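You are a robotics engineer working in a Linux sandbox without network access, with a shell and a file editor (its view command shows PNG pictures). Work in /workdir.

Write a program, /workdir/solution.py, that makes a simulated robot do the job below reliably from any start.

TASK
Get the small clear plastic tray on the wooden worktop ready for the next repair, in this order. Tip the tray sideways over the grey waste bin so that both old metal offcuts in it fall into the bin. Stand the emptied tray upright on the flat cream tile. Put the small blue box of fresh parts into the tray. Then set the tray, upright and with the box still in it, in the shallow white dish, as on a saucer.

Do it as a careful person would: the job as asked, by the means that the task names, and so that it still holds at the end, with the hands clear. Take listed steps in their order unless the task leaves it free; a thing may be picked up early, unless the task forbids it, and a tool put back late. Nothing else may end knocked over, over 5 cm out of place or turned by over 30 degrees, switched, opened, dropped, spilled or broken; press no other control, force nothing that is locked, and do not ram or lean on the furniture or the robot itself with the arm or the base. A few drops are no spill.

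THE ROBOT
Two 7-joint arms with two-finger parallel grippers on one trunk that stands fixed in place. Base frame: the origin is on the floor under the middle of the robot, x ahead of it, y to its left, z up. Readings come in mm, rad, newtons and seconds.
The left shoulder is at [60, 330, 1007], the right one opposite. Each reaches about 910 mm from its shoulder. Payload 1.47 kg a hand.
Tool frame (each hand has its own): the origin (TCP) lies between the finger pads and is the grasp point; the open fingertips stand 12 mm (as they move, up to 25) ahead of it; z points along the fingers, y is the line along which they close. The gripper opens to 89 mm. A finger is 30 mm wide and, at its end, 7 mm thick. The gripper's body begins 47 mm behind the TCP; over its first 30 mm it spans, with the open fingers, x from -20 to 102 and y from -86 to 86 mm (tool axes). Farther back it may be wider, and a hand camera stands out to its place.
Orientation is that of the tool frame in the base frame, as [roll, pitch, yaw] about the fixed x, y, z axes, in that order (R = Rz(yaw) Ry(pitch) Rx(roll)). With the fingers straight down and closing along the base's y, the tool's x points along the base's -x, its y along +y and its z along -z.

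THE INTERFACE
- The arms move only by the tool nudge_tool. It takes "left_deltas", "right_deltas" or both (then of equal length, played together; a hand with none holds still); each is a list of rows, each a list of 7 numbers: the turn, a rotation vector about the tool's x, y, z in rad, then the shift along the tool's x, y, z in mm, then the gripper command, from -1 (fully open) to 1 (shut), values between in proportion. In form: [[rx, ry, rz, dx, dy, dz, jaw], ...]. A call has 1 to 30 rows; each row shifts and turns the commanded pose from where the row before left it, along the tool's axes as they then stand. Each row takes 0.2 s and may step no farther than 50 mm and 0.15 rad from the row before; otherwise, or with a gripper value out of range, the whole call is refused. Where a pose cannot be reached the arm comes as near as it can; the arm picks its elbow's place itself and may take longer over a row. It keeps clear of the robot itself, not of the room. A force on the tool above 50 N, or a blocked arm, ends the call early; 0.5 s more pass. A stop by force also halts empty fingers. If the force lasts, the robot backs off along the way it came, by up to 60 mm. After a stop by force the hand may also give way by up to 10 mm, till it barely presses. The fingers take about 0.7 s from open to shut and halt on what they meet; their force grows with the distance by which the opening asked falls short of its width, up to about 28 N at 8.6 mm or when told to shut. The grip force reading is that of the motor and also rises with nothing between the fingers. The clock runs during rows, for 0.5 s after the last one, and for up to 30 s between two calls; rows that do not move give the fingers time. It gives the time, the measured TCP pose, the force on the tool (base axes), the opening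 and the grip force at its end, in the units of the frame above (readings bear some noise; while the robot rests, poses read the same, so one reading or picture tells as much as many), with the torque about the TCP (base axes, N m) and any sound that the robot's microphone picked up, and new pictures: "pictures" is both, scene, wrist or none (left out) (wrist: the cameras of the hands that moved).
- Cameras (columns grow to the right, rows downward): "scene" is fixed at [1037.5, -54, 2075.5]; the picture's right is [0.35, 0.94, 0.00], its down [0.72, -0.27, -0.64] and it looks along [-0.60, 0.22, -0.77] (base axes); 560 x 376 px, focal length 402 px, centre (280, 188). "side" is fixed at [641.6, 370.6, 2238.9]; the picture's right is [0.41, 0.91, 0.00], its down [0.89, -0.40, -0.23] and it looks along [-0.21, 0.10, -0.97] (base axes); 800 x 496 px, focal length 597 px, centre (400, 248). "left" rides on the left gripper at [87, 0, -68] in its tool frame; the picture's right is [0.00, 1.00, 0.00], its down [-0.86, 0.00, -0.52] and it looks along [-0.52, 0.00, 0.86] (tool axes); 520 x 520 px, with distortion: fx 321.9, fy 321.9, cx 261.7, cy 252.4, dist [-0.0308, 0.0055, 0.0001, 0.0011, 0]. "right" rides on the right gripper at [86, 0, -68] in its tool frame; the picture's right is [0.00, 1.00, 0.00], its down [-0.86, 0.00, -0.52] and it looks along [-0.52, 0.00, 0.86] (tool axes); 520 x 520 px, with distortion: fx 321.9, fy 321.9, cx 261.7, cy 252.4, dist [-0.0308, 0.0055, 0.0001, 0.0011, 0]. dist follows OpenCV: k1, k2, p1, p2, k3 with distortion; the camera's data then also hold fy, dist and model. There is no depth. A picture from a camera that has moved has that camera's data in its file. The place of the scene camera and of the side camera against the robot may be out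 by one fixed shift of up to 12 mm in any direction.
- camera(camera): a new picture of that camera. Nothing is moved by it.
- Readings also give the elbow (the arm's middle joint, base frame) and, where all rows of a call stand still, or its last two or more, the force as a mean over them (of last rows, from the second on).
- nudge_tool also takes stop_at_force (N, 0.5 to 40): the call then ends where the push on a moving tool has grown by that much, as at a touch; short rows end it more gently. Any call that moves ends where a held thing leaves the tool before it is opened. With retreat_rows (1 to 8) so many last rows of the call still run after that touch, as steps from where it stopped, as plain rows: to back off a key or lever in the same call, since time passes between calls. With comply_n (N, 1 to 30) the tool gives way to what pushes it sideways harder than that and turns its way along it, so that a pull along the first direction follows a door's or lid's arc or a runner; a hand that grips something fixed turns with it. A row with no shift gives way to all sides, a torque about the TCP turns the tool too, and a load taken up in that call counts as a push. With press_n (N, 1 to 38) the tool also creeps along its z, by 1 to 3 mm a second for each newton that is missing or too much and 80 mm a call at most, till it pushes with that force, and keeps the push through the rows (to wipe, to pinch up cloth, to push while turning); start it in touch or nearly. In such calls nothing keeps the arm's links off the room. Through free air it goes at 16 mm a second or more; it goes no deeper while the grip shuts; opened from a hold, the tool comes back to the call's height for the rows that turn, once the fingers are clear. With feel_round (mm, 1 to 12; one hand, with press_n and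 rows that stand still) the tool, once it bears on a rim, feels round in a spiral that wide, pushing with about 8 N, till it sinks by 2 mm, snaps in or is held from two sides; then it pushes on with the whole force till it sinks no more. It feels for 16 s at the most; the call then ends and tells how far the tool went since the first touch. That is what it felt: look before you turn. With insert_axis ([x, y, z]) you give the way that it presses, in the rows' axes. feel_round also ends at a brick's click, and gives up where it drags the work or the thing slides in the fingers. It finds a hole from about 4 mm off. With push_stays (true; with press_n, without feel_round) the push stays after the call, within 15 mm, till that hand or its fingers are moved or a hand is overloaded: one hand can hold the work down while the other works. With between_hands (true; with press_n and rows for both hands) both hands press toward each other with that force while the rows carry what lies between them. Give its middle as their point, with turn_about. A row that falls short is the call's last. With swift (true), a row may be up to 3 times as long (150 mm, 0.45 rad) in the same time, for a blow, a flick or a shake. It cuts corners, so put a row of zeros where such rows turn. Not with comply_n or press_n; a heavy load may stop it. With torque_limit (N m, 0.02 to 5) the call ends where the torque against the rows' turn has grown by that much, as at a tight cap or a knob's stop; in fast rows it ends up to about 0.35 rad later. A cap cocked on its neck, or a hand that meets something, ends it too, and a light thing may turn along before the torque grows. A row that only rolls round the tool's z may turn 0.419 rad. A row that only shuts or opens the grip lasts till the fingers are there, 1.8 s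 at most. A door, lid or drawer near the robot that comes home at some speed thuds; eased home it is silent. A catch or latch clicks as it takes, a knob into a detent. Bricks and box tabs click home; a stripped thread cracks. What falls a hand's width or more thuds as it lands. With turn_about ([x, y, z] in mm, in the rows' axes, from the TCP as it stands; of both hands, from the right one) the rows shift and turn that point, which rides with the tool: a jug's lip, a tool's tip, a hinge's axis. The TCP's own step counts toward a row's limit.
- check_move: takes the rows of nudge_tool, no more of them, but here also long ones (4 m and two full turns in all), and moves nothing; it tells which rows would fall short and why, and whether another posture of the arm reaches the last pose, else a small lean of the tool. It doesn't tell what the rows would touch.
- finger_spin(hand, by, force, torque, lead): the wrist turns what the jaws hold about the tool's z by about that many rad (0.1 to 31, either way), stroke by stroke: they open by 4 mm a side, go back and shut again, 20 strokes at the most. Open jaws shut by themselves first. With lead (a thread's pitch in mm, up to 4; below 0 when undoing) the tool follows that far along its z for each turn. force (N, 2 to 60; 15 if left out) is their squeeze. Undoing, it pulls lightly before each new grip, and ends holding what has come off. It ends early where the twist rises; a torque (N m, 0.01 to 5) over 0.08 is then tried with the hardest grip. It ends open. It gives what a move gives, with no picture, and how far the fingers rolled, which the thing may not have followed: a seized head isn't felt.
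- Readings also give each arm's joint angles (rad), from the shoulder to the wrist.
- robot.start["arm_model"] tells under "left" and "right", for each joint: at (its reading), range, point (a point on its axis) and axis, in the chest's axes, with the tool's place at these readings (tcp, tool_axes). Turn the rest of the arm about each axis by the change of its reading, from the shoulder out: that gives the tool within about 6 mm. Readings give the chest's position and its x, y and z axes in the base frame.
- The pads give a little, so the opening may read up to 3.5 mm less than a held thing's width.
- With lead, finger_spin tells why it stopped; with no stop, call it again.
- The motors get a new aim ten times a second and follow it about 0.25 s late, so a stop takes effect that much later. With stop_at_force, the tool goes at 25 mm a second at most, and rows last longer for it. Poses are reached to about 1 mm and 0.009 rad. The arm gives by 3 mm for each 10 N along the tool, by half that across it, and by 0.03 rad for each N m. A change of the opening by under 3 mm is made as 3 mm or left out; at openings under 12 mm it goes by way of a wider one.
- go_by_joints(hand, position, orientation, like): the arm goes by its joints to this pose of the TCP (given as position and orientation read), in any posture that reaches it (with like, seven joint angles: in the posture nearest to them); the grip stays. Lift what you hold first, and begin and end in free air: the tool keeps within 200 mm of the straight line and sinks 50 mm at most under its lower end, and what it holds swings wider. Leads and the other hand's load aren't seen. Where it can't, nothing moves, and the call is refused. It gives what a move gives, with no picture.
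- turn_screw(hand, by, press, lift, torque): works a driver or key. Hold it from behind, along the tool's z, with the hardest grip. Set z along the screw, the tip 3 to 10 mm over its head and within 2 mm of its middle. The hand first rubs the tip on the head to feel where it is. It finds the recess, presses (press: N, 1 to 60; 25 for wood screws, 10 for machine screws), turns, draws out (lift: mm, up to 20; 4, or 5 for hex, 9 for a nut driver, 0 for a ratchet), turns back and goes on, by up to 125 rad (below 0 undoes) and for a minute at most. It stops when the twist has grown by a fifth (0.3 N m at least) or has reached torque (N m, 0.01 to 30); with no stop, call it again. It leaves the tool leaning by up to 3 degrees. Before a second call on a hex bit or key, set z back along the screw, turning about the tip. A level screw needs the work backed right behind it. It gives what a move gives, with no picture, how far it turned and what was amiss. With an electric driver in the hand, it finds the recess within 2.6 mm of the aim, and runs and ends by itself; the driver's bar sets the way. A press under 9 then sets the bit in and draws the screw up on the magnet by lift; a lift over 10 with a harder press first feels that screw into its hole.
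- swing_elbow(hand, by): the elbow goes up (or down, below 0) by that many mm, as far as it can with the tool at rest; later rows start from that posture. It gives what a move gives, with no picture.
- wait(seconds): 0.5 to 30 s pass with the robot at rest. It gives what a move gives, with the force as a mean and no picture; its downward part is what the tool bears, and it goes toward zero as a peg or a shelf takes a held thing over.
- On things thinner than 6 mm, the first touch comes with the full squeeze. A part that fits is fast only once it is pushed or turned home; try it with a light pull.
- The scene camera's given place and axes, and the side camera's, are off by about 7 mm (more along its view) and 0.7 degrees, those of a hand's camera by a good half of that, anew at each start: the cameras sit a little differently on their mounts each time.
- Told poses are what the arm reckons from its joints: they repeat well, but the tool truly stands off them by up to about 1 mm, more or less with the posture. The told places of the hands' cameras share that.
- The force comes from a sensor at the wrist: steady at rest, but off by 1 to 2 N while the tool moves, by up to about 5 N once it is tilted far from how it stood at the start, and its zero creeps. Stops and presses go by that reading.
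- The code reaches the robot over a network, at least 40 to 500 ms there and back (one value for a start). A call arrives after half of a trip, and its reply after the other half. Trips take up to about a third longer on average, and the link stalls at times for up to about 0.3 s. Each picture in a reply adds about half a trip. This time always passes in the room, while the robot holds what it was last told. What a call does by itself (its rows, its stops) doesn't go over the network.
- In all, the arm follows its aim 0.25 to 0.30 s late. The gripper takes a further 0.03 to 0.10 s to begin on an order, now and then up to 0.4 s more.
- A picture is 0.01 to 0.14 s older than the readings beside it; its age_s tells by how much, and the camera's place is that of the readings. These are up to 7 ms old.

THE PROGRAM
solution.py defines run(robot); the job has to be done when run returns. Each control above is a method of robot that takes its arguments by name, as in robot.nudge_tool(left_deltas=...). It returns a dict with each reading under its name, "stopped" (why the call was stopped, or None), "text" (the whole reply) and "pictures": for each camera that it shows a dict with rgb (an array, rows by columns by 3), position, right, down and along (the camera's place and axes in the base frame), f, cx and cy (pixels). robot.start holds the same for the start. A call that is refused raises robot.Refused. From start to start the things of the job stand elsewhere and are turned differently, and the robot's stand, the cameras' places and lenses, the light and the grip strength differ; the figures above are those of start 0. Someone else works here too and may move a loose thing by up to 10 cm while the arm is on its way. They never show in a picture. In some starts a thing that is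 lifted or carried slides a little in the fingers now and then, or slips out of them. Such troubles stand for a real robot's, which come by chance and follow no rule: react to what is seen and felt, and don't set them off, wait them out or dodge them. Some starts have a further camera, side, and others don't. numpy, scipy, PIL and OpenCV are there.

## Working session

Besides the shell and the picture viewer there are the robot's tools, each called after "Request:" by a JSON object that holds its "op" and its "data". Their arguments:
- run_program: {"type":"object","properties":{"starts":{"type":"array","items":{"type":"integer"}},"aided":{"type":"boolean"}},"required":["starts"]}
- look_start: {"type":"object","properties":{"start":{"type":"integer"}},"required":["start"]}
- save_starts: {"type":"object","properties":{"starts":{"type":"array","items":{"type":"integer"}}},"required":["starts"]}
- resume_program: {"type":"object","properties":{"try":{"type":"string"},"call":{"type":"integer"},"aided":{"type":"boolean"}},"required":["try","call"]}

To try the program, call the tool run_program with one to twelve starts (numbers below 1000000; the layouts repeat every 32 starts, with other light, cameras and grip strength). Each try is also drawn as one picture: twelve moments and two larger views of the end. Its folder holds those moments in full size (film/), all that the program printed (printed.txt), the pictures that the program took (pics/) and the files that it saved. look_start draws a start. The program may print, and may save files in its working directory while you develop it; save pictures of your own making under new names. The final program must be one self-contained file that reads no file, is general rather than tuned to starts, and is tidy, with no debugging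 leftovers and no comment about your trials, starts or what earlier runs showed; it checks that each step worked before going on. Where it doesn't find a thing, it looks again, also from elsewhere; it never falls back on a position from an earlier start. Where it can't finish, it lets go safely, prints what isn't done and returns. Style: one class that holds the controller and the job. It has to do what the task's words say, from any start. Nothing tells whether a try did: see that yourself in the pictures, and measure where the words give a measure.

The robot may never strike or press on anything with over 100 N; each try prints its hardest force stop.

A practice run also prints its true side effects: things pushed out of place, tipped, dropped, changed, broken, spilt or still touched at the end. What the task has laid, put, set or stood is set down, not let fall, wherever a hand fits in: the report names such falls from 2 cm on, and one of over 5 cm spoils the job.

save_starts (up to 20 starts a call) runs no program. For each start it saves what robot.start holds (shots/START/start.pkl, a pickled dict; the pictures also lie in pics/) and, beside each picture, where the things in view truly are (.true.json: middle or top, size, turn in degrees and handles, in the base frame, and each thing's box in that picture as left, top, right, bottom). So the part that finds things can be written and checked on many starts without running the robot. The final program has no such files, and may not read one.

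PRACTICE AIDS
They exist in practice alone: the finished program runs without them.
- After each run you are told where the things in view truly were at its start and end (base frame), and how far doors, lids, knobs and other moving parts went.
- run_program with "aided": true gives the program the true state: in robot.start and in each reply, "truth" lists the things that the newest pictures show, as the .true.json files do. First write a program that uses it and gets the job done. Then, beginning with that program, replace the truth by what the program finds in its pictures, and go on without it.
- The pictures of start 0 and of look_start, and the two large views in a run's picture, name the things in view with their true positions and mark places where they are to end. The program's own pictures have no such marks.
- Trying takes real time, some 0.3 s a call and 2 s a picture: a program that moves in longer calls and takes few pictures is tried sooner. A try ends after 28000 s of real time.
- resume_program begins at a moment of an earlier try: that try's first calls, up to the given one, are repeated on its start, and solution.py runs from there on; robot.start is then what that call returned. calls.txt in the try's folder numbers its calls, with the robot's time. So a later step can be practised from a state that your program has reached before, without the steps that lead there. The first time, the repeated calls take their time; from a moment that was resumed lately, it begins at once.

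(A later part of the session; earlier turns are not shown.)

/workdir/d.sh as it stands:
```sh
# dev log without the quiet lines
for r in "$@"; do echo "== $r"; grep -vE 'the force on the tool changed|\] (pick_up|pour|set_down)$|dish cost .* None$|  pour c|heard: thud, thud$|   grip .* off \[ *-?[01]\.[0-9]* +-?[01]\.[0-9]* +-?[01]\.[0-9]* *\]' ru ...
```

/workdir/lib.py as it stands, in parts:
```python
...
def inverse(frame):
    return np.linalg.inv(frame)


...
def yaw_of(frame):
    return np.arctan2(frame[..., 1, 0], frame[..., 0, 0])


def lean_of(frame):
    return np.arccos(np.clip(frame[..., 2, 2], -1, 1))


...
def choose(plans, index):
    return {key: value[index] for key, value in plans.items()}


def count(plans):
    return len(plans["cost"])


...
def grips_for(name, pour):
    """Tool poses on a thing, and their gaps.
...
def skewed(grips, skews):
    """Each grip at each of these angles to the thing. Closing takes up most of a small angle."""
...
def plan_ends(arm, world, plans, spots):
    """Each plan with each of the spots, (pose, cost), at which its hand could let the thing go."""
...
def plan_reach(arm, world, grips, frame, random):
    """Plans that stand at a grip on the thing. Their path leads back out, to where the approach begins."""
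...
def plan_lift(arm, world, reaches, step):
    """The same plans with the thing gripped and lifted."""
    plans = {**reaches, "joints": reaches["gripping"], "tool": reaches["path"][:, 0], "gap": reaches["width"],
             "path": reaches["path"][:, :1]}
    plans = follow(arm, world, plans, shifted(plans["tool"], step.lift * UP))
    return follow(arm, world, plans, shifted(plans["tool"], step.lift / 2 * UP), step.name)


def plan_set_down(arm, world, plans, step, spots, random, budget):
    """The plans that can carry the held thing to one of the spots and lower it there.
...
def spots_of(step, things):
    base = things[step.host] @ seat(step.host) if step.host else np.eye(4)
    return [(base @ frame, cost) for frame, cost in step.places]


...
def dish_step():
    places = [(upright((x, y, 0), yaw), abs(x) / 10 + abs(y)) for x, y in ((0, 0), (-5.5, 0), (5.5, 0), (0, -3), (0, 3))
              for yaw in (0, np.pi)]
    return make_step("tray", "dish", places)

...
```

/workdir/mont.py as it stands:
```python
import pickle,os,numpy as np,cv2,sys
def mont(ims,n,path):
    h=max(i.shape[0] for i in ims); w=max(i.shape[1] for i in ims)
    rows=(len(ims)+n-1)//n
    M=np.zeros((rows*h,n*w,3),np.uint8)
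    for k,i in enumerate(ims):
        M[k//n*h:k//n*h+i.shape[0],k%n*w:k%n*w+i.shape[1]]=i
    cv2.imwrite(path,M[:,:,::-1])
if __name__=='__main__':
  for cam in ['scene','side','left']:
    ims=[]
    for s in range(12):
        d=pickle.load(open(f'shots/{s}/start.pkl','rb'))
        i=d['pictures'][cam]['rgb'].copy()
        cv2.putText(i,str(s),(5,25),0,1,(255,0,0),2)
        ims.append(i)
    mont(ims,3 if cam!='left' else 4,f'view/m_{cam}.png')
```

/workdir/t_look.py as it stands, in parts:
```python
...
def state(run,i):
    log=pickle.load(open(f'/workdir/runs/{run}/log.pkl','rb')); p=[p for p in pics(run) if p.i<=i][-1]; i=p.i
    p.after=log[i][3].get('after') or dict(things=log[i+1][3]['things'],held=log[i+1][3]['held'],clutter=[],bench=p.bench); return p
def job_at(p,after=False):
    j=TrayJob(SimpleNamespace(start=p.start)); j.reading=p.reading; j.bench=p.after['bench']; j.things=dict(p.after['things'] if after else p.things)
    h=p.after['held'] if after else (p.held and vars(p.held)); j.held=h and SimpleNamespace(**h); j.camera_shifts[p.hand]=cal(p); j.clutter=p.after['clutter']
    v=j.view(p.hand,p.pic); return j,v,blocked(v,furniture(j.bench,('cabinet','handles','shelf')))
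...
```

Request:
{"op": "run_program", "data": {"starts": [58,59,61,48,57,67], "aided": true}}

```text
start 58: the program ran to its end; ended at 413 s after 251 calls; force stops 0; side effects: none; picture: runs/025_start58/film.png
truly, at the start (base frame, mm): screw tray middle [639.0, -180.0, 904.0], turned -146.0 degrees; waste bin middle [506.0, 67.0, 1030.0], turned 45.0 degrees; ceramic soldering tile middle [734.0, -259.0, 901.0], turned 80.0 degrees; motors box middle [699.0, 1.0, 912.0], turned -66.0 degrees; screw tray top [639.0, -180.0, 899.0], turned -146.0 degrees; parts dish middle [810.0, -138.0, 903.0], turned 45.0 degrees; cable box middle [831.0, 244.0, 1337.0], turned -42.0 degrees; masking tape middle [689.0, 237.0, 907.0], turned 45.0 degrees
truly, at the end (base frame, mm): screw tray middle [797.0, -130.0, 915.0], turned 135.0 degrees; waste bin middle [506.0, 67.0, 1030.0], turned 45.0 degrees; metal offcut middle [535.0, 140.0, 900.0], turned 7.0 degrees; metal offcut middle [440.0, 38.0, 900.0], turned 177.0 degrees; ceramic soldering tile middle [734.0, -259.0, 901.0], turned 80.0 degrees; motors box middle [799.0, -135.0, 926.0], turned -133.0 degrees; screw tray top [796.0, -129.0, 910.0], turned 135.0 degrees; parts dish middle [810.0, -138.0, 903.0], turned 45.0 degrees; cable box middle [831.0, 244.0, 1337.0], turned -42.0 degrees; masking tape middle [689.0, 237.0, 907.0], turned 45.0 degrees; earphone box middle [940.0, 134.0, 1342.0], turned -45.0 degrees; kitchen scale tare button middle [851.0, -47.0, 914.0], slid to -0.0 (shut 0.0, open 2.0)
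truly, parts that move: cameras drawer slides from 0 (shut) to 130 (open) mm: 0 at the start, 0 to 0 on the way, 0 at the end; kitchen scale tare button slides from 0 (shut) to 2 (open) mm: -0 at the start, -0 to -0 on the way, -0 at the end; motors drawer slides from 0 (shut) to 130 (open) mm: 0 at the start, 0 to 0 on the way, 0 at the end; shields drawer slides from 0 (shut) to 130 (open) mm: 0 at the start, 0 to 0 on the way, 0 at the end; boards drawer slides from 0 (shut) to 130 (open) mm: 0 at the start, 0 to 0 on the way, 0 at the end; grey cupboard drawer slides from 0 (shut) to 475 (open) mm: 0 at the start, 0 to 0 on the way, 0 at the end; picks drawer slides from 0 (shut) to 130 (open) mm: 0 at the start, 0 to 0 on the way, 0 at the end; tested drawer slides from 0 (shut) to 130 (open) mm: 0 at the start, 0 to 0 on the way, 0 at the end
Stopped: not found: tray, box
Not done: put the box into the tray; set the tray in the dish

start 59: the program ran to its end; ended at 181 s after 109 calls; force stops 0; side effects: none; picture: runs/025_start59/film.png
truly, at the start (base frame, mm): screw tray middle [678.0, -78.0, 904.0], turned 176.0 degrees; waste bin middle [477.0, 72.0, 1030.0], turned -120.0 degrees; ceramic soldering tile middle [696.0, -249.0, 901.0], turned -41.0 degrees; motors box middle [810.0, -55.0, 912.0], turned -46.0 degrees; screw tray top [678.0, -78.0, 899.0], turned 176.0 degrees; parts dish middle [746.0, 11.0, 903.0], turned -46.0 degrees
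truly, at the end (base frame, mm): screw tray middle [731.0, -208.0, 912.0], turned 49.0 degrees; waste bin middle [477.0, 72.0, 1030.0], turned -120.0 degrees; ceramic soldering tile middle [696.0, -249.0, 901.0], turned -41.0 degrees; motors box middle [810.0, -55.0, 912.0], turned -46.0 degrees; screw tray top [730.0, -209.0, 907.0], turned 49.0 degrees; parts dish middle [746.0, 11.0, 903.0], turned -46.0 degrees; cameras drawer middle [928.0, -246.0, 1072.0], slid to 0.0 (shut 0.0, open 130.0); motors drawer middle [928.0, -246.0, 997.0], slid to 0.0 (shut 0.0, open 130.0); earphone box middle [940.0, 134.0, 1342.0], turned -45.0 degrees; kitchen scale tare button middle [904.0, -36.0, 914.0], slid to -0.0 (shut 0.0, open 2.0); cable box middle [831.0, 244.0, 1337.0], turned -42.0 degrees
truly, parts that move: cameras drawer slides from 0 (shut) to 130 (open) mm: 0 at the start, 0 to 0 on the way, 0 at the end; kitchen scale tare button slides from 0 (shut) to 2 (open) mm: -0 at the start, -0 to -0 on the way, -0 at the end; motors drawer slides from 0 (shut) to 130 (open) mm: 0 at the start, 0 to 0 on the way, 0 at the end; shields drawer slides from 0 (shut) to 130 (open) mm: 0 at the start, 0 to 0 on the way, 0 at the end; grey cupboard drawer slides from 0 (shut) to 475 (open) mm: 0 at the start, 0 to 0 on the way, 0 at the end; boards drawer slides from 0 (shut) to 130 (open) mm: 0 at the start, 0 to 0 on the way, 0 at the end; tested drawer slides from 0 (shut) to 130 (open) mm: 0 at the start, 0 to 0 on the way, 0 at the end; picks drawer slides from 0 (shut) to 130 (open) mm: 0 at the start, 0 to 0 on the way, 0 at the end
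Stopped: not found: tile
Not done: stand the tray on the tile; put the box into the tray; set the tray in the dish

start 61: the program ran to its end; ended at 358 s after 215 calls; force stops 0; side effects: none; picture: runs/025_start61/film.png
truly, at the start (base frame, mm): screw tray middle [713.0, -146.0, 904.0], turned -119.0 degrees; waste bin middle [513.0, 8.0, 1030.0], turned 40.0 degrees; ceramic soldering tile middle [696.0, -301.0, 901.0], turned 52.0 degrees; motors box middle [808.0, -52.0, 912.0], turned 140.0 degrees; screw tray top [713.0, -146.0, 899.0], turned -119.0 degrees; parts dish middle [896.0, -122.0, 903.0], turned 45.0 degrees; cable box middle [831.0, 173.0, 1337.0], turned -42.0 degrees
truly, at the end (base frame, mm): screw tray middle [901.0, -121.0, 908.0], turned 118.0 degrees; waste bin middle [513.0, 8.0, 1030.0], turned 40.0 degrees; ceramic soldering tile middle [696.0, -301.0, 901.0], turned 52.0 degrees; motors box middle [911.0, -120.0, 920.0], turned 118.0 degrees; screw tray top [901.0, -121.0, 903.0], turned 118.0 degrees; parts dish middle [900.0, -118.0, 903.0], turned 28.0 degrees; cable box middle [831.0, 173.0, 1337.0], turned -42.0 degrees
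truly, parts that move: cameras drawer slides from 0 (shut) to 130 (open) mm: 0 at the start, 0 to 0 on the way, 0 at the end; motors drawer slides from 0 (shut) to 130 (open) mm: 0 at the start, 0 to 0 on the way, 0 at the end; shields drawer slides from 0 (shut) to 130 (open) mm: 0 at the start, 0 to 0 on the way, 0 at the end; boards drawer slides from 0 (shut) to 130 (open) mm: 0 at the start, 0 to 0 on the way, 0 at the end; picks drawer slides from 0 (shut) to 130 (open) mm: 0 at the start, 0 to 0 on the way, 0 at the end; tested drawer slides from 0 (shut) to 130 (open) mm: 0 at the start, 0 to 0 on the way, 0 at the end; kitchen scale tare button slides from 0 (shut) to 2 (open) mm: -0 at the start, -0 to -0 on the way, -0 at the end; grey cupboard drawer slides from 0 (shut) to 475 (open) mm: 0 at the start, 0 to 0 on the way, 0 at the end
The job is done.

start 48: the program ran to its end; ended at 401 s after 216 calls; force stops 0; side effects: none; picture: runs/025_start48/film.png
truly, at the start (base frame, mm): screw tray middle [699.0, -83.0, 904.0], turned -11.0 degrees; waste bin middle [575.0, 110.0, 1030.0], turned -39.0 degrees; ceramic soldering tile middle [754.0, -265.0, 901.0], turned 120.0 degrees; motors box middle [767.0, 43.0, 912.0], turned 71.0 degrees; screw tray top [699.0, -83.0, 899.0], turned -11.0 degrees; parts dish middle [876.0, -129.0, 903.0], turned 59.0 degrees
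truly, at the end (base frame, mm): screw tray middle [752.0, -264.0, 916.0], turned -150.0 degrees; waste bin middle [575.0, 110.0, 1030.0], turned -40.0 degrees; ceramic soldering tile middle [755.0, -265.0, 901.0], turned 120.0 degrees; motors box middle [752.0, -260.0, 928.0], turned 34.0 degrees; screw tray top [752.0, -264.0, 911.0], turned -150.0 degrees; parts dish middle [845.0, -108.0, 903.0], turned 67.0 degrees
truly, parts that move: cameras drawer slides from 0 (shut) to 130 (open) mm: 0 at the start, 0 to 0 on the way, 0 at the end; motors drawer slides from 0 (shut) to 130 (open) mm: 0 at the start, 0 to 0 on the way, 0 at the end; kitchen scale tare button slides from 0 (shut) to 2 (open) mm: -0 at the start, -0 to -0 on the way, -0 at the end; shields drawer slides from 0 (shut) to 130 (open) mm: 0 at the start, 0 to 0 on the way, 0 at the end; boards drawer slides from 0 (shut) to 130 (open) mm: 0 at the start, 0 to 0 on the way, 0 at the end; grey cupboard drawer slides from 0 (shut) to 475 (open) mm: 0 at the start, 0 to 0 on the way, 0 at the end; picks drawer slides from 0 (shut) to 130 (open) mm: 0 at the start, 0 to 0 on the way, 0 at the end; tested drawer slides from 0 (shut) to 130 (open) mm: 0 at the start, 0 to 0 on the way, 0 at the end
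Not done: put the box into the tray; set the tray in the dish

start 57: the program ran to its end; ended at 333 s after 217 calls; force stops 0; side effects: none; picture: runs/025_start57/film.png
truly, at the start (base frame, mm): screw tray middle [716.0, -13.0, 904.0], turned 150.0 degrees; waste bin middle [538.0, 93.0, 1030.0], turned -129.0 degrees; ceramic soldering tile middle [747.0, -270.0, 901.0], turned 138.0 degrees; motors box middle [684.0, -200.0, 912.0], turned -123.0 degrees; screw tray top [716.0, -13.0, 899.0], turned 150.0 degrees; parts dish middle [858.0, -141.0, 903.0], turned -123.0 degrees
truly, at the end (base frame, mm): screw tray middle [844.0, -130.0, 908.0], turned -18.0 degrees; waste bin middle [538.0, 93.0, 1030.0], turned -129.0 degrees; ceramic soldering tile middle [747.0, -270.0, 901.0], turned 138.0 degrees; motors box middle [845.0, -117.0, 920.0], turned 160.0 degrees; screw tray top [844.0, -130.0, 903.0], turned -18.0 degrees; parts dish middle [842.0, -135.0, 903.0], turned -108.0 degrees
truly, parts that move: cameras drawer slides from 0 (shut) to 130 (open) mm: 0 at the start, 0 to 0 on the way, 0 at the end; motors drawer slides from 0 (shut) to 130 (open) mm: 0 at the start, 0 to 0 on the way, 0 at the end; kitchen scale tare button slides from 0 (shut) to 2 (open) mm: -0 at the start, -0 to -0 on the way, -0 at the end; shields drawer slides from 0 (shut) to 130 (open) mm: 0 at the start, 0 to 0 on the way, 0 at the end; boards drawer slides from 0 (shut) to 130 (open) mm: 0 at the start, 0 to 0 on the way, 0 at the end; picks drawer slides from 0 (shut) to 130 (open) mm: 0 at the start, 0 to 0 on the way, 0 at the end; tested drawer slides from 0 (shut) to 130 (open) mm: 0 at the start, 0 to 0 on the way, 0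 at the end; grey cupboard drawer slides from 0 (shut) to 475 (open) mm: 0 at the start, 0 to 0 on the way, 0 at the end
The job is done.

start 67: the program ran to its end; ended at 351 s after 207 calls; force stops 0; side effects: none; picture: runs/025_start67/film.png
truly, at the start (base frame, mm): screw tray middle [631.0, -161.0, 904.0], turned 176.0 degrees; waste bin middle [508.0, 85.0, 1030.0], turned -53.0 degrees; ceramic soldering tile middle [721.0, -248.0, 901.0], turned -123.0 degrees; motors box middle [735.0, -42.0, 912.0], turned 100.0 degrees; screw tray top [631.0, -161.0, 899.0], turned 176.0 degrees; parts dish middle [818.0, -134.0, 903.0], turned 68.0 degrees
truly, at the end (base frame, mm): screw tray middle [801.0, -133.0, 915.0], turned 157.0 degrees; waste bin middle [508.0, 85.0, 1030.0], turned -52.0 degrees; ceramic soldering tile middle [721.0, -248.0, 901.0], turned -123.0 degrees; motors box middle [803.0, -143.0, 926.0], turned 67.0 degrees; screw tray top [800.0, -133.0, 910.0], turned 157.0 degrees; parts dish middle [818.0, -134.0, 903.0], turned 67.0 degrees; cameras drawer middle [928.0, -246.0, 1072.0], slid to 0.0 (shut 0.0, open 130.0); motors drawer middle [928.0, -246.0, 997.0], slid to 0.0 (shut 0.0, open 130.0); kitchen scale tare button middle [916.0, -47.0, 914.0], slid to -0.0 (shut 0.0, open 2.0); shields drawer middle [928.0, -246.0, 922.0], slid to 0.0 (shut 0.0, open 130.0); boards drawer middle [1016.0, -334.0, 1072.0], slid to 0.0 (shut 0.0, open 130.0); kitchen scale middle [938.0, 52.0, 904.0], turned -45.0 degrees; picks drawer middle [1016.0, -334.0, 997.0], slid to 0.0 (shut 0.0, open 130.0); tested drawer middle [1016.0, -334.0, 922.0], slid to 0.0 (shut 0.0, open 130.0); battery box middle [1071.0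, 4.0, 1334.0], turned -48.0 degrees; earphone box middle [940.0, 134.0, 1342.0], turned -45.0 degrees
truly, parts that move: cameras drawer slides from 0 (shut) to 130 (open) mm: 0 at the start, 0 to 0 on the way, 0 at the end; motors drawer slides from 0 (shut) to 130 (open) mm: 0 at the start, 0 to 0 on the way, 0 at the end; boards drawer slides from 0 (shut) to 130 (open) mm: 0 at the start, 0 to 0 on the way, 0 at the end; shields drawer slides from 0 (shut) to 130 (open) mm: 0 at the start, 0 to 0 on the way, 0 at the end; picks drawer slides from 0 (shut) to 130 (open) mm: 0 at the start, 0 to 0 on the way, 0 at the end; kitchen scale tare button slides from 0 (shut) to 2 (open) mm: -0 at the start, -0 to -0 on the way, -0 at the end; tested drawer slides from 0 (shut) to 130 (open) mm: 0 at the start, 0 to 0 on the way, 0 at the end; grey cupboard drawer slides from 0 (shut) to 475 (open) mm: 0 at the start, 0 to 0 on the way, 0 at the end
Stopped: not found: tray
Not done: tip the offcuts into the bin; put the box into the tray; set the tray in the dish
```

```bash
cd /workdir; sh d.sh 025_58 025_59 025_48 025_67 | cut -c1-260
```

```text
== 025_58
[5] look +dish; +box
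[9] look +tile; +tray
[9] tray->tilerw60l20s | [26] look slid tray [0.1 0.1 2.1] 0deg depth 13.3
[32] SLID tray [-1.2 0.3 3.6] in thing [-0.1 0.3 -3.8] t62.0 since grip 18.1 z1213 n7
[33] look slid tray [0.7 0.2 3.2] 2deg depth 9.3
[35] SABOTAGE tile [-42. 13. 0.]
[41] look FORGOT tray
[41] true tilt {'tray': 13} hosts {'box': None} ['tray']
[45] look +tray
[45] true tilt {'tray': 13} hosts {'tray': None, 'box': None} []
[45] tray->tilerw60l30s | [50] true tilt {'tray': 13} hosts {'tray': None, 'box': None} []
[52] true tilt {'tray': 13} hosts {'tray': None, 'box': None} []
[72] box->trayrw47l40s-11 | [83] grip box gap 46.8 off [0.8 2.1 0.2] 3 bias [ 0.3 -0.9 -5.2] 1 depth 16.8
[89] SABOTAGE tray [13. -6. 0.]
[94] look JUMP box [733.7, -259.1, 911.0] y-9 -> [739.1, -268.4, 918.2] y-9
[94] true tilt {'box': 18} hosts {'tray': 'tile', 'box': None} []
[94] box->trayrw47l30s | [98] true tilt {'box': 18} hosts {'tray': 'tile', 'box': None} []
[100] true tilt {'box': 18} hosts {'tray': 'tile', 'box': None} []
[122] tray->dishrw60l50s | [134] look slid tray [1.3 0.3 1.8] 5deg depth 14.0
[138] SABOTAGE dish [-12. 12. 0.]
[144] look JUMP tray [808.5, -139.3, 899.0] y45 -> [801.7, -135.7, 905.2] y46; ERR tray [ 6.1 -6.9 -1. ] 1; JUMP box [809.4, -138.4, 903.0] y-42 -> [7
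[144] true tilt {'tray': 14, 'box': 14} hosts {'tray': None, 'box': 'tray'} []
[144] none5s | [147] true tilt {'tray': 14, 'box': 14} hosts {} []
[151] true tilt {'tray': 14, 'box': 14} hosts {} []
[161] true tilt {'tray': 14, 'box': 14} hosts {} []
[171] look +tray; ERR tray [ 4.7 -7. -0.9] 2; +box
[171] true tilt {'tray': 14, 'box': 14} hosts {'tray': None, 'box': 'tray'} []
[171] none4s | [175] true tilt {'tray': 14, 'box': 14} hosts {} []
[178] true tilt {'tray': 14, 'box': 14} hosts {} []
[182] true tilt {'tray': 14, 'box': 14} hosts {} []
[194] true tilt {'tray': 14, 'box': 14} hosts {} []
[208] true tilt {'tray': 14, 'box': 14} hosts {} []
[214] true tilt {'tray': 14, 'box': 14} hosts {} []
[225] true tilt {'tray': 14, 'box': 14} hosts {} []
[235] true tilt {'tray': 14, 'box': 14} hosts {} []
[241] true tilt {'tray': 14, 'box': 14} hosts {} []
[251] true tilt {'tray': 14, 'box': 14} hosts {} []
[251] END ['put the box into the tray', 'set the tray in the dish'] 412.4
== 025_59
[5] look +dish; +tray; +box
[9] look +tile
[9] tray->tilerw60l50s | [31] look slid tray [ 0.4 -0.9 1. ] 2deg depth 13.3
[33] SABOTAGE tile [29. 32. 0.]
[39] look FORGOT tile; JUMP tray [695.7, -249.2, 907.0] y-42 -> [730.2, -211.3, 903.7] y-41
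[39] true tilt {'tray': 16} hosts {'tray': None, 'box': None} []
[44] true tilt {'tray': 15} hosts {'tray': None, 'box': None} []
[48] true tilt {'tray': 15} hosts {'tray': None, 'box': None} []
[53] true tilt {'tray': 15} hosts {'tray': None, 'box': None} []
[57] true tilt {'tray': 15} hosts {'tray': None, 'box': None} []
[61] true tilt {'tray': 15} hosts {'tray': None, 'box': None} []
[70] true tilt {'tray': 15} hosts {'tray': None, 'box': None} []
[76] true tilt {'tray': 15} hosts {'tray': None, 'box': None} []
[86] true tilt {'tray': 15} hosts {'tray': None, 'box': None} []
[98] true tilt {'tray': 15} hosts {'tray': None, 'box': None} []
[109] true tilt {'tray': 15} hosts {'tray': None, 'box': None} []
[109] END ['stand the tray on the tile', 'put the box into the tray', 'set the tray in the dish'] 181.2
== 025_48
[6] dish cost 30.0 dish->None r w 3 l 50 s -0 c 8.9
[6] dish->Nonerw3l50 | [31] tray->tilerw60l40s | [50] SLID tray [-0.9 0.7 6.1] in thing [ 3.3 -0.7 -5.3] t81.8 since grip 14.6 z1253 n17
[51] look slid tray [-5.3 0.2 4.7] 5deg depth 9.7
[55] look slid tray [-2.3 0.8 0.8] 4deg depth 8.5
[55] SABOTAGE tile [-37. -21. 0.]
[61] look JUMP tray [751.9, -263.4, 907.0] y-60 -> [702.3, -287.0, 902.9] y-70
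[61] true tilt {'tray': 16} hosts {'tray': None, 'box': None} []
[61] tray->tilerw60l40s | [64] true tilt {'tray': 16} hosts {'tray': None, 'box': None} []
[66] true tilt {'tray': 16} hosts {'tray': None, 'box': None} []
[85] box->trayrw47l40s | [90] MOVED box [767.0, 43.0, 895.0] y161 -> [745.0, 94.0, 895.0] y162 pick_up
[92] look JUMP box [766.2, 42.2, 895.0] y-19 -> [742.9, 98.1, 895.0] y-18
[92] MOVED box [743.0, 99.0, 895.0] y162 -> [732.0, 125.0, 895.0] y162 after
[94] look JUMP box [742.9, 98.1, 895.0] y-18 -> [731.4, 123.7, 895.0] y-19
[94] none15s | [103] look +box
[103] none9s | [112] look +box
[112] box->Nonelw47l60s | [132] MOVED box [732.0, 125.0, 895.0] y162 -> [730.0, 116.0, 895.0] y174 pick_up
[134] grip box gap 47.2 off [ 0.6 8.8 -0.5] -5 bias [ 0. -0.1 -1.5] 1 depth 17.5
[148] box->trayrw47l50s-11 | [169] grip box gap 46.8 off [ 2.1 -5.1 1.2] 4 bias [ 0. 0.9 -2.1] 2 depth 15.8
[175] look slid box [0. 0.5 2. ] 0deg depth 13.2
[175] SABOTAGE tray [-11. -11. 0.]
[180] tray->dishrw3l40 | [187] none5s | [194] look +tray; +box
[194] none5s | [198] look +tray; +box
[198] none5s | [202] look +tray; +box
[202] none5s | [205] look +tray; +box
[205] none5s | [208] look +tray; +box
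[208] none5s | [212] look +tray; +box
[212] none5s | [216] END ['put the box into the tray', 'set the tray in the dish'] 401.1
== 025_67
[6] tray->tilerw60l40s | [25] SLID tray [ 3.5 -0.2 4.1] in thing [ 5.4 0.1 -0.8] t51.6 since grip 11.5 z1308 n22
[27] look slid tray [-5. 0.1 0.4] 1deg depth 14.7
[31] SABOTAGE tile [-32. 24. 0.]
[37] look JUMP tray [718.7, -248.3, 907.0] y57 -> [676.7, -221.4, 903.7] y57
[37] true tilt {'tray': 16} hosts {'tray': None, 'box': None} []
[37] tray->tilerw60l20s | [40] true tilt {'tray': 15} hosts {'tray': None, 'box': None} []
[42] true tilt {'tray': 15} hosts {'tray': None, 'box': None} []
[50] look slid tray [2.3 0.1 1.5] 4deg depth 13.7
[52] look slid tray [-2. 0.1 -0.4] 2deg depth 14.4
[61] box->trayrw47l20s | [78] SABOTAGE tray [-12. 7. 0.]
[83] tray->dishrw3l40 | [96] nudge r n6 t161.3 stopped in row 6 (right hand): the held thing left the tool; the commanded pose is now the measured one
[96] LOST tray
[99] look +tray; +box
[99] tray->dishrw3l40 | [111] nudge r n6 t182.2 stopped in row 6 (right hand): the held thing left the tool; the commanded pose is now the measured one
[111] LOST tray
[114] look +tray; +box
[114] tray->dishrw3l40 | [129] SABOTAGE dish [-15. 5. 0.]
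[135] look ERR tray [15. -6.7 -7. ] -1; JUMP box [813.9, -147.6, 903.0] y66 -> [797.1, -139.2, 913.4] y66
[135] true tilt {'tray': 14, 'box': 14} hosts {'tray': 'dish', 'box': None} ['tray']
[135] NOT EMPTY True 2 1
[140] look ERR tray [14.3 -7.5 -7. ] -2
[140] true tilt {'tray': 14, 'box': 14} hosts {'tray': 'dish', 'box': None} []
[140] none6s | [144] true tilt {'tray': 14, 'box': 14} hosts {'box': None} []
[147] true tilt {'tray': 14, 'box': 14} hosts {'box': None} []
[152] true tilt {'tray': 14, 'box': 14} hosts {'box': None} []
[161] true tilt {'tray': 14, 'box': 14} hosts {'box': None} []
[167] true tilt {'tray': 14, 'box': 14} hosts {'box': None} []
[172] true tilt {'tray': 14, 'box': 14} hosts {'box': None} []
[186] true tilt {'tray': 14, 'box': 14} hosts {'box': None} []
[195] true tilt {'tray': 14, 'box': 14} hosts {'box': None} []
[203] true tilt {'tray': 14, 'box': 14} hosts {'box': None} []
[207] true tilt {'tray': 14, 'box': 14} hosts {'box': None} []
[207] END ['tip the offcuts into the bin', 'put the box into the tray', 'set the tray in the dish'] 350.1
```

```bash
cd /workdir; export OMP_NUM_THREADS=1 OPENBLAS_NUM_THREADS=1; sh d.sh 025_61 025_57 | grep -A3 SABOT | cut -c1-200; sed -n '/^\[18[0-7]\]/p' runs/025_start48/dev.txt | cut -c1-220; sed -n '180,188p' runs/025_start48/calls.txt | cut -c1-200; sed -n '/^\[\(8[3-9]\|9[0-9]\)\]/p' runs/025_start67/dev.txt | cut -c1-220; python t_look.py 025_48:185:tray 025_48:194:tray 025_67:93:tray 025_58:144:tray
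```

```text
[28] SABOTAGE tile [ 40. -24. 0.]
[34] look JUMP tray [697.5, -301.0, 907.0] y-127 -> [741.4, -328.7, 903.5] y-127
[34] true tilt {'tray': 15} hosts {'tray': None, 'box': None} []
[34] tray->tilerw60l40s | [39] true tilt {'tray': 15} hosts {'tray': None, 'box': None} []
--
[61] box->trayrw47l40s | [78] SABOTAGE tray [ 5. -13. 0.]
[83] look JUMP box [699.2, -301.4, 911.0] y-67 -> [698.2, -308.5, 918.2] y-67
[83] true tilt {'box': 18} hosts {'tray': 'tile', 'box': None} []
[83] box->trayrw47l20s | [87] true tilt {'box': 18} hosts {'tray': 'tile', 'box': None} []
--
[126] SABOTAGE dish [-8. 8. 0.]
[132] look JUMP tray [898.0, -120.3, 899.0] y-135 -> [890.0, -116.3, 905.3] y-139; JUMP box [904.3, -113.9, 903.0] y-44 -> [902.1, -110.0, 908.8] y-13
[132] true tilt {'tray': 12, 'box': 12} hosts {'tray': None, 'box': 'tray'} []
[132] tray->Nonerw60l50s-23 | [136] true tilt {'tray': 12, 'box': 12} hosts {'tray': None, 'box': 'tray'} []
--
[30] SABOTAGE tile [32. 34. 0.]
[36] look FORGOT tile; JUMP tray [745.6, -268.5, 907.0] y-43 -> [779.5, -231.5, 903.7] y-43
[36] true tilt {'tray': 16} hosts {'tray': None, 'box': None} []
[43] look +tile
--
[90] SABOTAGE tray [ -8. -11. 0.]
[95] look FORGOT tray; JUMP box [733.9, -263.4, 911.0] y-43 -> [744.5, -253.5, 921.3] y-41; ERR box [3.7 6.1 2.3] 2
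[95] true tilt {'box': 20} hosts {'box': None} []
[100] look ERR box [3.5 5.4 2.1] 3
--
[135] tray->dishrw3l40 | [151] SABOTAGE dish [-9. 5. 0.]
[157] look JUMP tray [859.1, -137.9, 899.0] y56 -> [863.8, -143.2, 905.2] y55; ERR tray [ 9.3 -8.1 -0. ] 1; FORGOT box
[157] true tilt {'tray': 12, 'box': 12} hosts {'tray': None} []
[161] look ERR tray [ 8.8 -7.8 -0.2] 1
[180] dish cost 6.3 None
[180] PLAN tray->dish r w 3 l 40 s  0 c11.3 6s
[180] pick_up
[187] dish cost 25.0 None
[187] PLAN none 5s
180 306.1 s camera
181 313.3 s nudge_tool
182 315.5 s go_by_joints
183 315.6 s camera
184 317.7 s nudge_tool
185 317.8 s camera
186 319.7 s nudge_tool
187 319.9 s camera
188 327.2 s nudge_tool
[83] dish cost 0.6 None
[83] PLAN tray->dish r w 3 l 40 s -0 c 5.6 0s
[83] pick_up
[95]   grip tray gap 2.8 off [-0.1  0.4  0.2] 0 bias [-0.2  1.  -0.6] 2 depth 12.3
[96]   nudge r n6 t161.3 p[739.8, -214.3, 1003.6] gap 0.0 gf 22.7 F[1.5, -0.6, -1.0] stopped in row 6 (right hand): the held thing left the tool; the commanded pose is now the measured one
[96] LOST tray
[99]   look found tray [721.6, -241.6, 907.0] y57; found box [715.6, -256.9, 911.0] y57
[99] dish cost -0.6 None
[99] PLAN tray->dish r w 3 l 40 s -0 c 4.4 0s
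[99] pick_up
```

View /workdir/view/m.png

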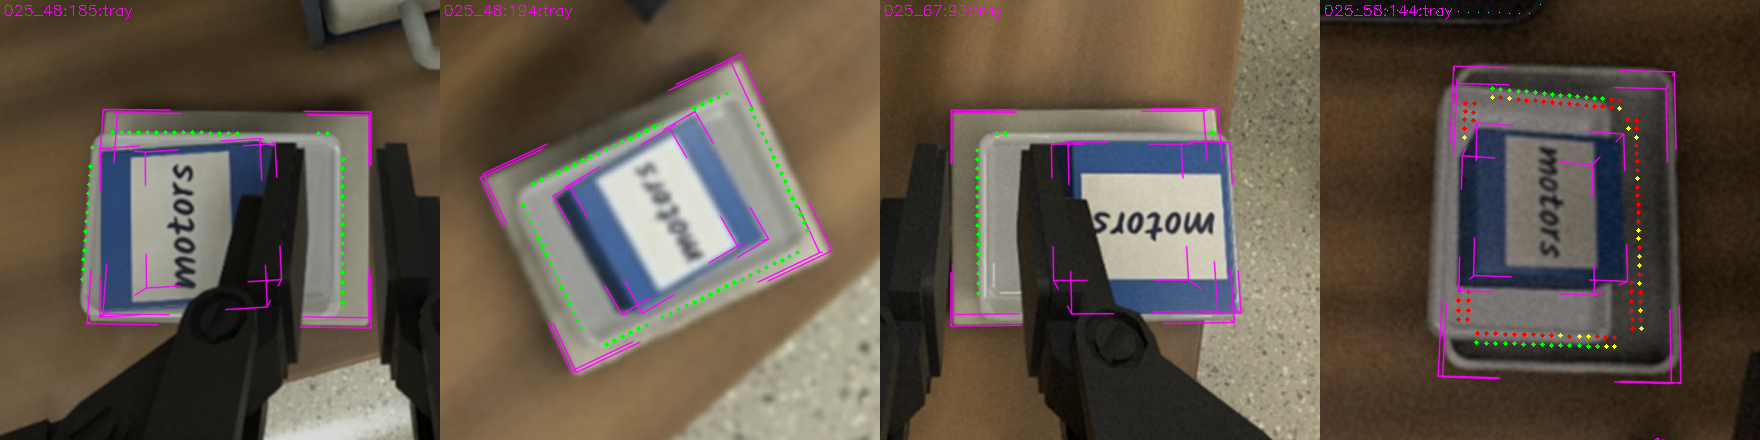

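```bash
cd /workdir; export OMP_NUM_THREADS=1 OPENBLAS_NUM_THREADS=1; sed -n '/^def grips_for/,/^def plan_pour/p' src/20_arm.py
```

```text
def grips_for(name, pour):
    """Tool poses on a thing, and their gaps.

    The tool leans within the plane of the gripped faces. A thing is taken across its width or,
    if it is hollow, by pinching a wall.
    """
    x, y, _ = SIZE[name]
    holds = []
    for turn in range(4):
        heading, width = turn * np.pi / 2, (y, x)[turn % 2]
        if width < 70:
            ahead = np.array([np.cos(heading), np.sin(heading)])
            holds += [(heading, -back * ahead, width, gap, cost) for back, gap, cost in SPANS["pour" if pour else name]]
        if name in HOLLOW:
            wall = np.array([-np.sin(heading), np.cos(heading)]) * (width - WALL) / 2
            holds += [(heading, side * wall, WALL, 16, 3) for side in (-1, 1)]
    rows = []
    for (heading, place, width, gap, cost), lean in itertools.product(holds, np.radians(np.arange(-20, 71, 10))):
        grip = upright((*place, 0), heading) @ pose(turn=(0, -lean, 0)) @ pose(turn=(np.pi, 0, 0))
        contact = (-15 * np.clip(lean / 0.5, -1, 1), 0, fingertip(width) - 5)
        grip[:2, 3] -= (grip[:3, :3] @ contact)[:2]
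        tips = FLOOR + 1.5 if width == WALL else TIPS[name]
        grip[2, 3] = tips + fingertip(width) * np.cos(lean) + 15 * abs(np.sin(lean))
        rows.append((grip, width, gap, cost + (lean - 0.45) ** 2 + (lean < -0.1)))
    grips, widths, gaps, costs = (np.array(column, float) for column in zip(*rows))
    return {"grip": grips, "width": widths, "gap": gaps, "cost": costs}


def twisted(grips, skews, widths):
    """The grips turned about the upright through their fingertips."""
    tips = grips @ pose(np.multiply.outer(fingertip(widths) - 5, UP))
    return turned(tips, np.multiply.outer(skews, UP)) @ inverse(tips) @ grips


def drawn_back(tools, back):
    return tools @ pose(np.multiply.outer(-back, UP))


def skewed(grips, skews):
    """Each grip at each of these angles to the thing. Closing takes up most of a small angle."""
    grips = repeat(grips, len(skews))
    skews, pinched = np.resize(skews, count(grips)), grips["width"] == WALL
    small = np.abs(skews) < 0.5
    grips["open"] = twisted(grips["grip"], skews, grips["width"])
    grips["grip"] = twisted(grips["grip"], skews * np.where(small, 0.35, 1) * ~pinched, grips["width"])
    grips["gap"] = np.clip(grips["width"] + 14 + 30 * np.abs(skews), grips["gap"], 86)
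    grips["cost"], grips["kind"] = grips["cost"] + 8 * np.abs(skews), np.arange(len(skews))
    return choose(grips, small | ~pinched)


def room_to_open(world, tools, widths):
    return np.minimum(hand_room(world, tools, widths), hand_room(world, tools, widths + RELEASE))


def plan_ends(arm, world, plans, spots):
    """Each plan with each of the spots, (pose, cost), at which its hand could let the thing go."""
    plans = repeat(plans, len(spots) * len(DROPS))
    plans["spot"], drops = np.arange(count(plans)) // len(DROPS) % len(spots), np.resize(DROPS, count(plans))
    frames, costs = (np.array(column)[plans["spot"]] for column in zip(*spots))
    plans["place"], plans["end"] = frames, shifted(frames @ plans["grip"], np.outer(drops, UP))
    fits = in_range(arm, plans["end"])
    fits[fits] = room_to_open(world, plans["end"][fits], plans["width"][fits]) > world.least
    plans["cost"] = plans["cost"] + costs + drops / 5
    return choose(plans, fits & ~((drops > 0) & np.roll(fits, 1)))


def in_sight(arm, tools, points):
    """Which of the points the hand's camera has in its picture, clear of the open fingers."""
    local = transform(inverse(tools), points)
    ahead = transform(inverse(arm.camera), local)
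    framed = (np.abs(ahead[..., :2]).max(-1) < 0.7 * ahead[..., 2]) & (length(ahead) < 600)
    return framed & ~hidden(hand_solids(np.eye(4), GAP_OPEN), arm.camera[:3, 3], local)


def in_sight_past(arm, tools, points, grips, held):
    """The same for a hand that holds a thing."""
    x, y, z = SIZE[held]
    eyes = (grips @ arm.camera)[:, None, :3, 3]
    rays = transform(grips @ inverse(tools), points) - eyes
    return in_sight(arm, tools, points) & (entry((-x / 2, -y / 2, 0), (x / 2, y / 2, z), eyes, rays) > 1)


def plan_reach(arm, world, grips, frame, random):
    """Plans that stand at a grip on the thing. Their path leads back out, to where the approach begins."""
    plans = find_postures(arm, world, {**grips, "tool": frame @ grips["open"]}, random)
    plans = repeat(promising(plans, 150, random), 2)
    plans["gripping"] = plans["joints"]
    plans["origin"], plans["back"] = np.arange(count(plans)) // 2, np.resize((90.0, 25.0), count(plans))
    plans["cost"] = plans["cost"] - plans["back"] / 100
    plans = follow(arm, world, plans, shifted(plans["tool"], ABOVE * UP))
    plans = follow(arm, world, plans, drawn_back(plans["tool"], plans["back"]))
    plans = cheapest(plans, 150, "origin", 1)
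    return {**plans, "origin": np.arange(count(plans))}


def plan_lift(arm, world, reaches, step):
    """The same plans with the thing gripped and lifted."""
    plans = {**reaches, "joints": reaches["gripping"], "tool": reaches["path"][:, 0], "gap": reaches["width"],
             "path": reaches["path"][:, :1]}
    plans = follow(arm, world, plans, shifted(plans["tool"], step.lift * UP))
    return follow(arm, world, plans, shifted(plans["tool"], step.lift / 2 * UP), step.name)


def plan_set_down(arm, world, plans, step, spots, random, budget):
    """The plans that can carry the held thing to one of the spots and lower it there.

    They pause on the way, where the thing leaves the camera a view of its place.
    """
    def attempt(plans):
        plans["look"] = plans["above"] = shifted(plans["place"] @ plans["grip"], step.lift * UP)
        if step.host:
            plans["look"] = shifted(plans["above"], (plans["knobs"][:, 4:] + UP) * (80, 80, 50))
            points = transform(plans["place"], grid((-45, 0, 45), (-35, 0, 35), [0]))
            shown = in_sight_past(arm, plans["look"], points, plans["grip"], step.name)
            plans["cost"] = plans["cost"] + 4 * ramp(shown.mean(1), 0.6, 0)
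        plans = travel(arm, world, choose(plans, in_range(arm, plans["look"])), "look", step.name)
        for key in ("above", "end"):
            plans = follow(arm, world, plans, plans[key], step.name)
        return plans

    return refine(attempt, promising(plan_ends(arm, world, plans, spots), 2 * budget, random), 7, random, budget)


def plan_pour(arm, world, plans, bin_frame, random, budget):
```

```bash
cd /workdir; export OMP_NUM_THREADS=1 OPENBLAS_NUM_THREADS=1; cat > t_none.py <<'E'
from t_look import *
run,i=sys.argv[1].replace('_','_start'),int(sys.argv[2])
p=state(run,i); j,v0,v=job_at(p,True); T=j.things
print({n:(F[:3,3].round(1),round(np.degrees(yaw_of(F))),round(np.degrees(lean_of(F)))) for n,F in T.items()})
print('box in tray',(inverse(T['tray'])@T['box'])[:3,3].round(1), 'tray in dish',(inverse(T['dish'])@T['tray'])[:3,3].round(1))
step=dish_step(); spots=spots_of(step,T)
for least in (10.,4.):
  for hand,arm in j.arms.items():
    world=j.world(hand,T,'tray',least); g=skewed(grips_for('tray',False),(0.,))
    e=plan_ends(arm,world,g,spots); g2=choose(g,np.isin(g['kind'],e['kind']))
    r=plan_reach(arm,j.world(hand,T,None,least),g2,T['tray'],j.random); ra=plan_reach(arm,j.world(hand,T,None,least),g,T['tray'],j.random)
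    l=plan_lift(arm,world,r,step); s=plan_set_down(arm,world,l,step,spots,j.random,200)
    print(least,hand,'ends',count(g2),sorted(set(g2['width'])),'reach',count(r),sorted(set(r['width'])),'any reach',count(ra),sorted(set(ra['width'])),'lift',count(l),'down',count(s),s['cost'][:1])
E
python t_none.py 025_48 179; python t_none.py 025_48 187;python t_none.py 025_48 198; python t_none.py 025_58 144
```

```text
{'bin': (array([571. , 109.4, 895. ]), -45, 0), 'dish': (array([ 843., -110.,  895.]), 66, 0), 'tile': (array([ 752.9, -263.6,  895. ]), 119, 0), 'tray': (array([ 750.7, -262.2,  907. ]), -58, 0), 'box': (array([ 746.8, -248.8,  952.8]), -59, 0)}
box in tray [-13.4   3.7  45.8] tray in dish [-176.4   23.8   12. ]
10.0 left ends 12 [np.float64(3.0)] reach 0 [] any reach 0 [] lift 0 down 0 []
10.0 right ends 20 [np.float64(3.0)] reach 54 [np.float64(3.0)] any reach 31 [np.float64(3.0), np.float64(60.0)] lift 0 down 0 []
4.0 left ends 12 [np.float64(3.0)] reach 0 [] any reach 0 [] lift 0 down 0 []
4.0 right ends 20 [np.float64(3.0)] reach 49 [np.float64(3.0)] any reach 59 [np.float64(3.0), np.float64(60.0)] lift 0 down 0 []
{'bin': (array([571. , 109.4, 895. ]), -45, 0), 'dish': (array([ 843.1, -111.4,  895. ]), 67, 0), 'tile': (array([ 753.5, -266.1,  895. ]), 119, 0), 'tray': (array([ 751.7, -265.1,  907. ]), -60, 0), 'box': (array([ 751. , -260.3,  911. ]), -56, 0)}
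box in tray [-4.6  1.7  4. ] tray in dish [-177.4   23.2   12. ]
10.0 left ends 12 [np.float64(3.0)] reach 0 [] any reach 0 [] lift 0 down 0 []
10.0 right ends 24 [np.float64(3.0)] reach 0 [] any reach 118 [np.float64(60.0)] lift 0 down 0 []
4.0 left ends 12 [np.float64(3.0)] reach 0 [] any reach 0 [] lift 0 down 0 []
4.0 right ends 24 [np.float64(3.0)] reach 0 [] any reach 120 [np.float64(60.0)] lift 0 down 0 []
{'bin': (array([571. , 109.4, 895. ]), -45, 0), 'dish': (array([ 842.5, -111.4,  895. ]), 67, 0), 'tile': (array([ 752.7, -266.3,  895. ]), 119, 0), 'tray': (array([ 749.4, -265.1,  907. ]), 119, 0), 'box': (array([ 749.5, -260.4,  911. ]), 124, 0)}
box in tray [ 4.  -2.5  4. ] tray in dish [-178.    24.7   12. ]
10.0 left ends 12 [np.float64(3.0)] reach 0 [] any reach 0 [] lift 0 down 0 []
10.0 right ends 24 [np.float64(3.0)] reach 0 [] any reach 122 [np.float64(60.0)] lift 0 down 0 []
4.0 left ends 12 [np.float64(3.0)] reach 0 [] any reach 0 [] lift 0 down 0 []
4.0 right ends 24 [np.float64(3.0)] reach 0 [] any reach 116 [np.float64(60.0)] lift 0 down 0 []
{'bin': (array([502.6,  66.4, 895. ]), -45, 0), 'dish': (array([ 808.5, -139.3,  895. ]), 45, 0), 'tile': (array([ 735.6, -259.2,  895. ]), 81, 0), 'tray': (array([ 801.7, -135.7,  905.2]), 46, 11), 'box': (array([ 798.2, -133.4,  910.1]), 46, 11)}
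box in tray [-0.9  5.1  4. ] tray in dish [-2.2  7.4 10.2]
10.0 left ends 12 [np.float64(3.0)] reach 0 [] any reach 0 [] lift 0 down 0 []
10.0 right ends 72 [np.float64(3.0), np.float64(60.0)] reach 0 [] any reach 0 [] lift 0 down 0 []
4.0 left ends 12 [np.float64(3.0)] reach 0 [] any reach 0 [] lift 0 down 0 []
4.0 right ends 78 [np.float64(3.0), np.float64(60.0)] reach 0 [] any reach 0 [] lift 0 down 0 []
```

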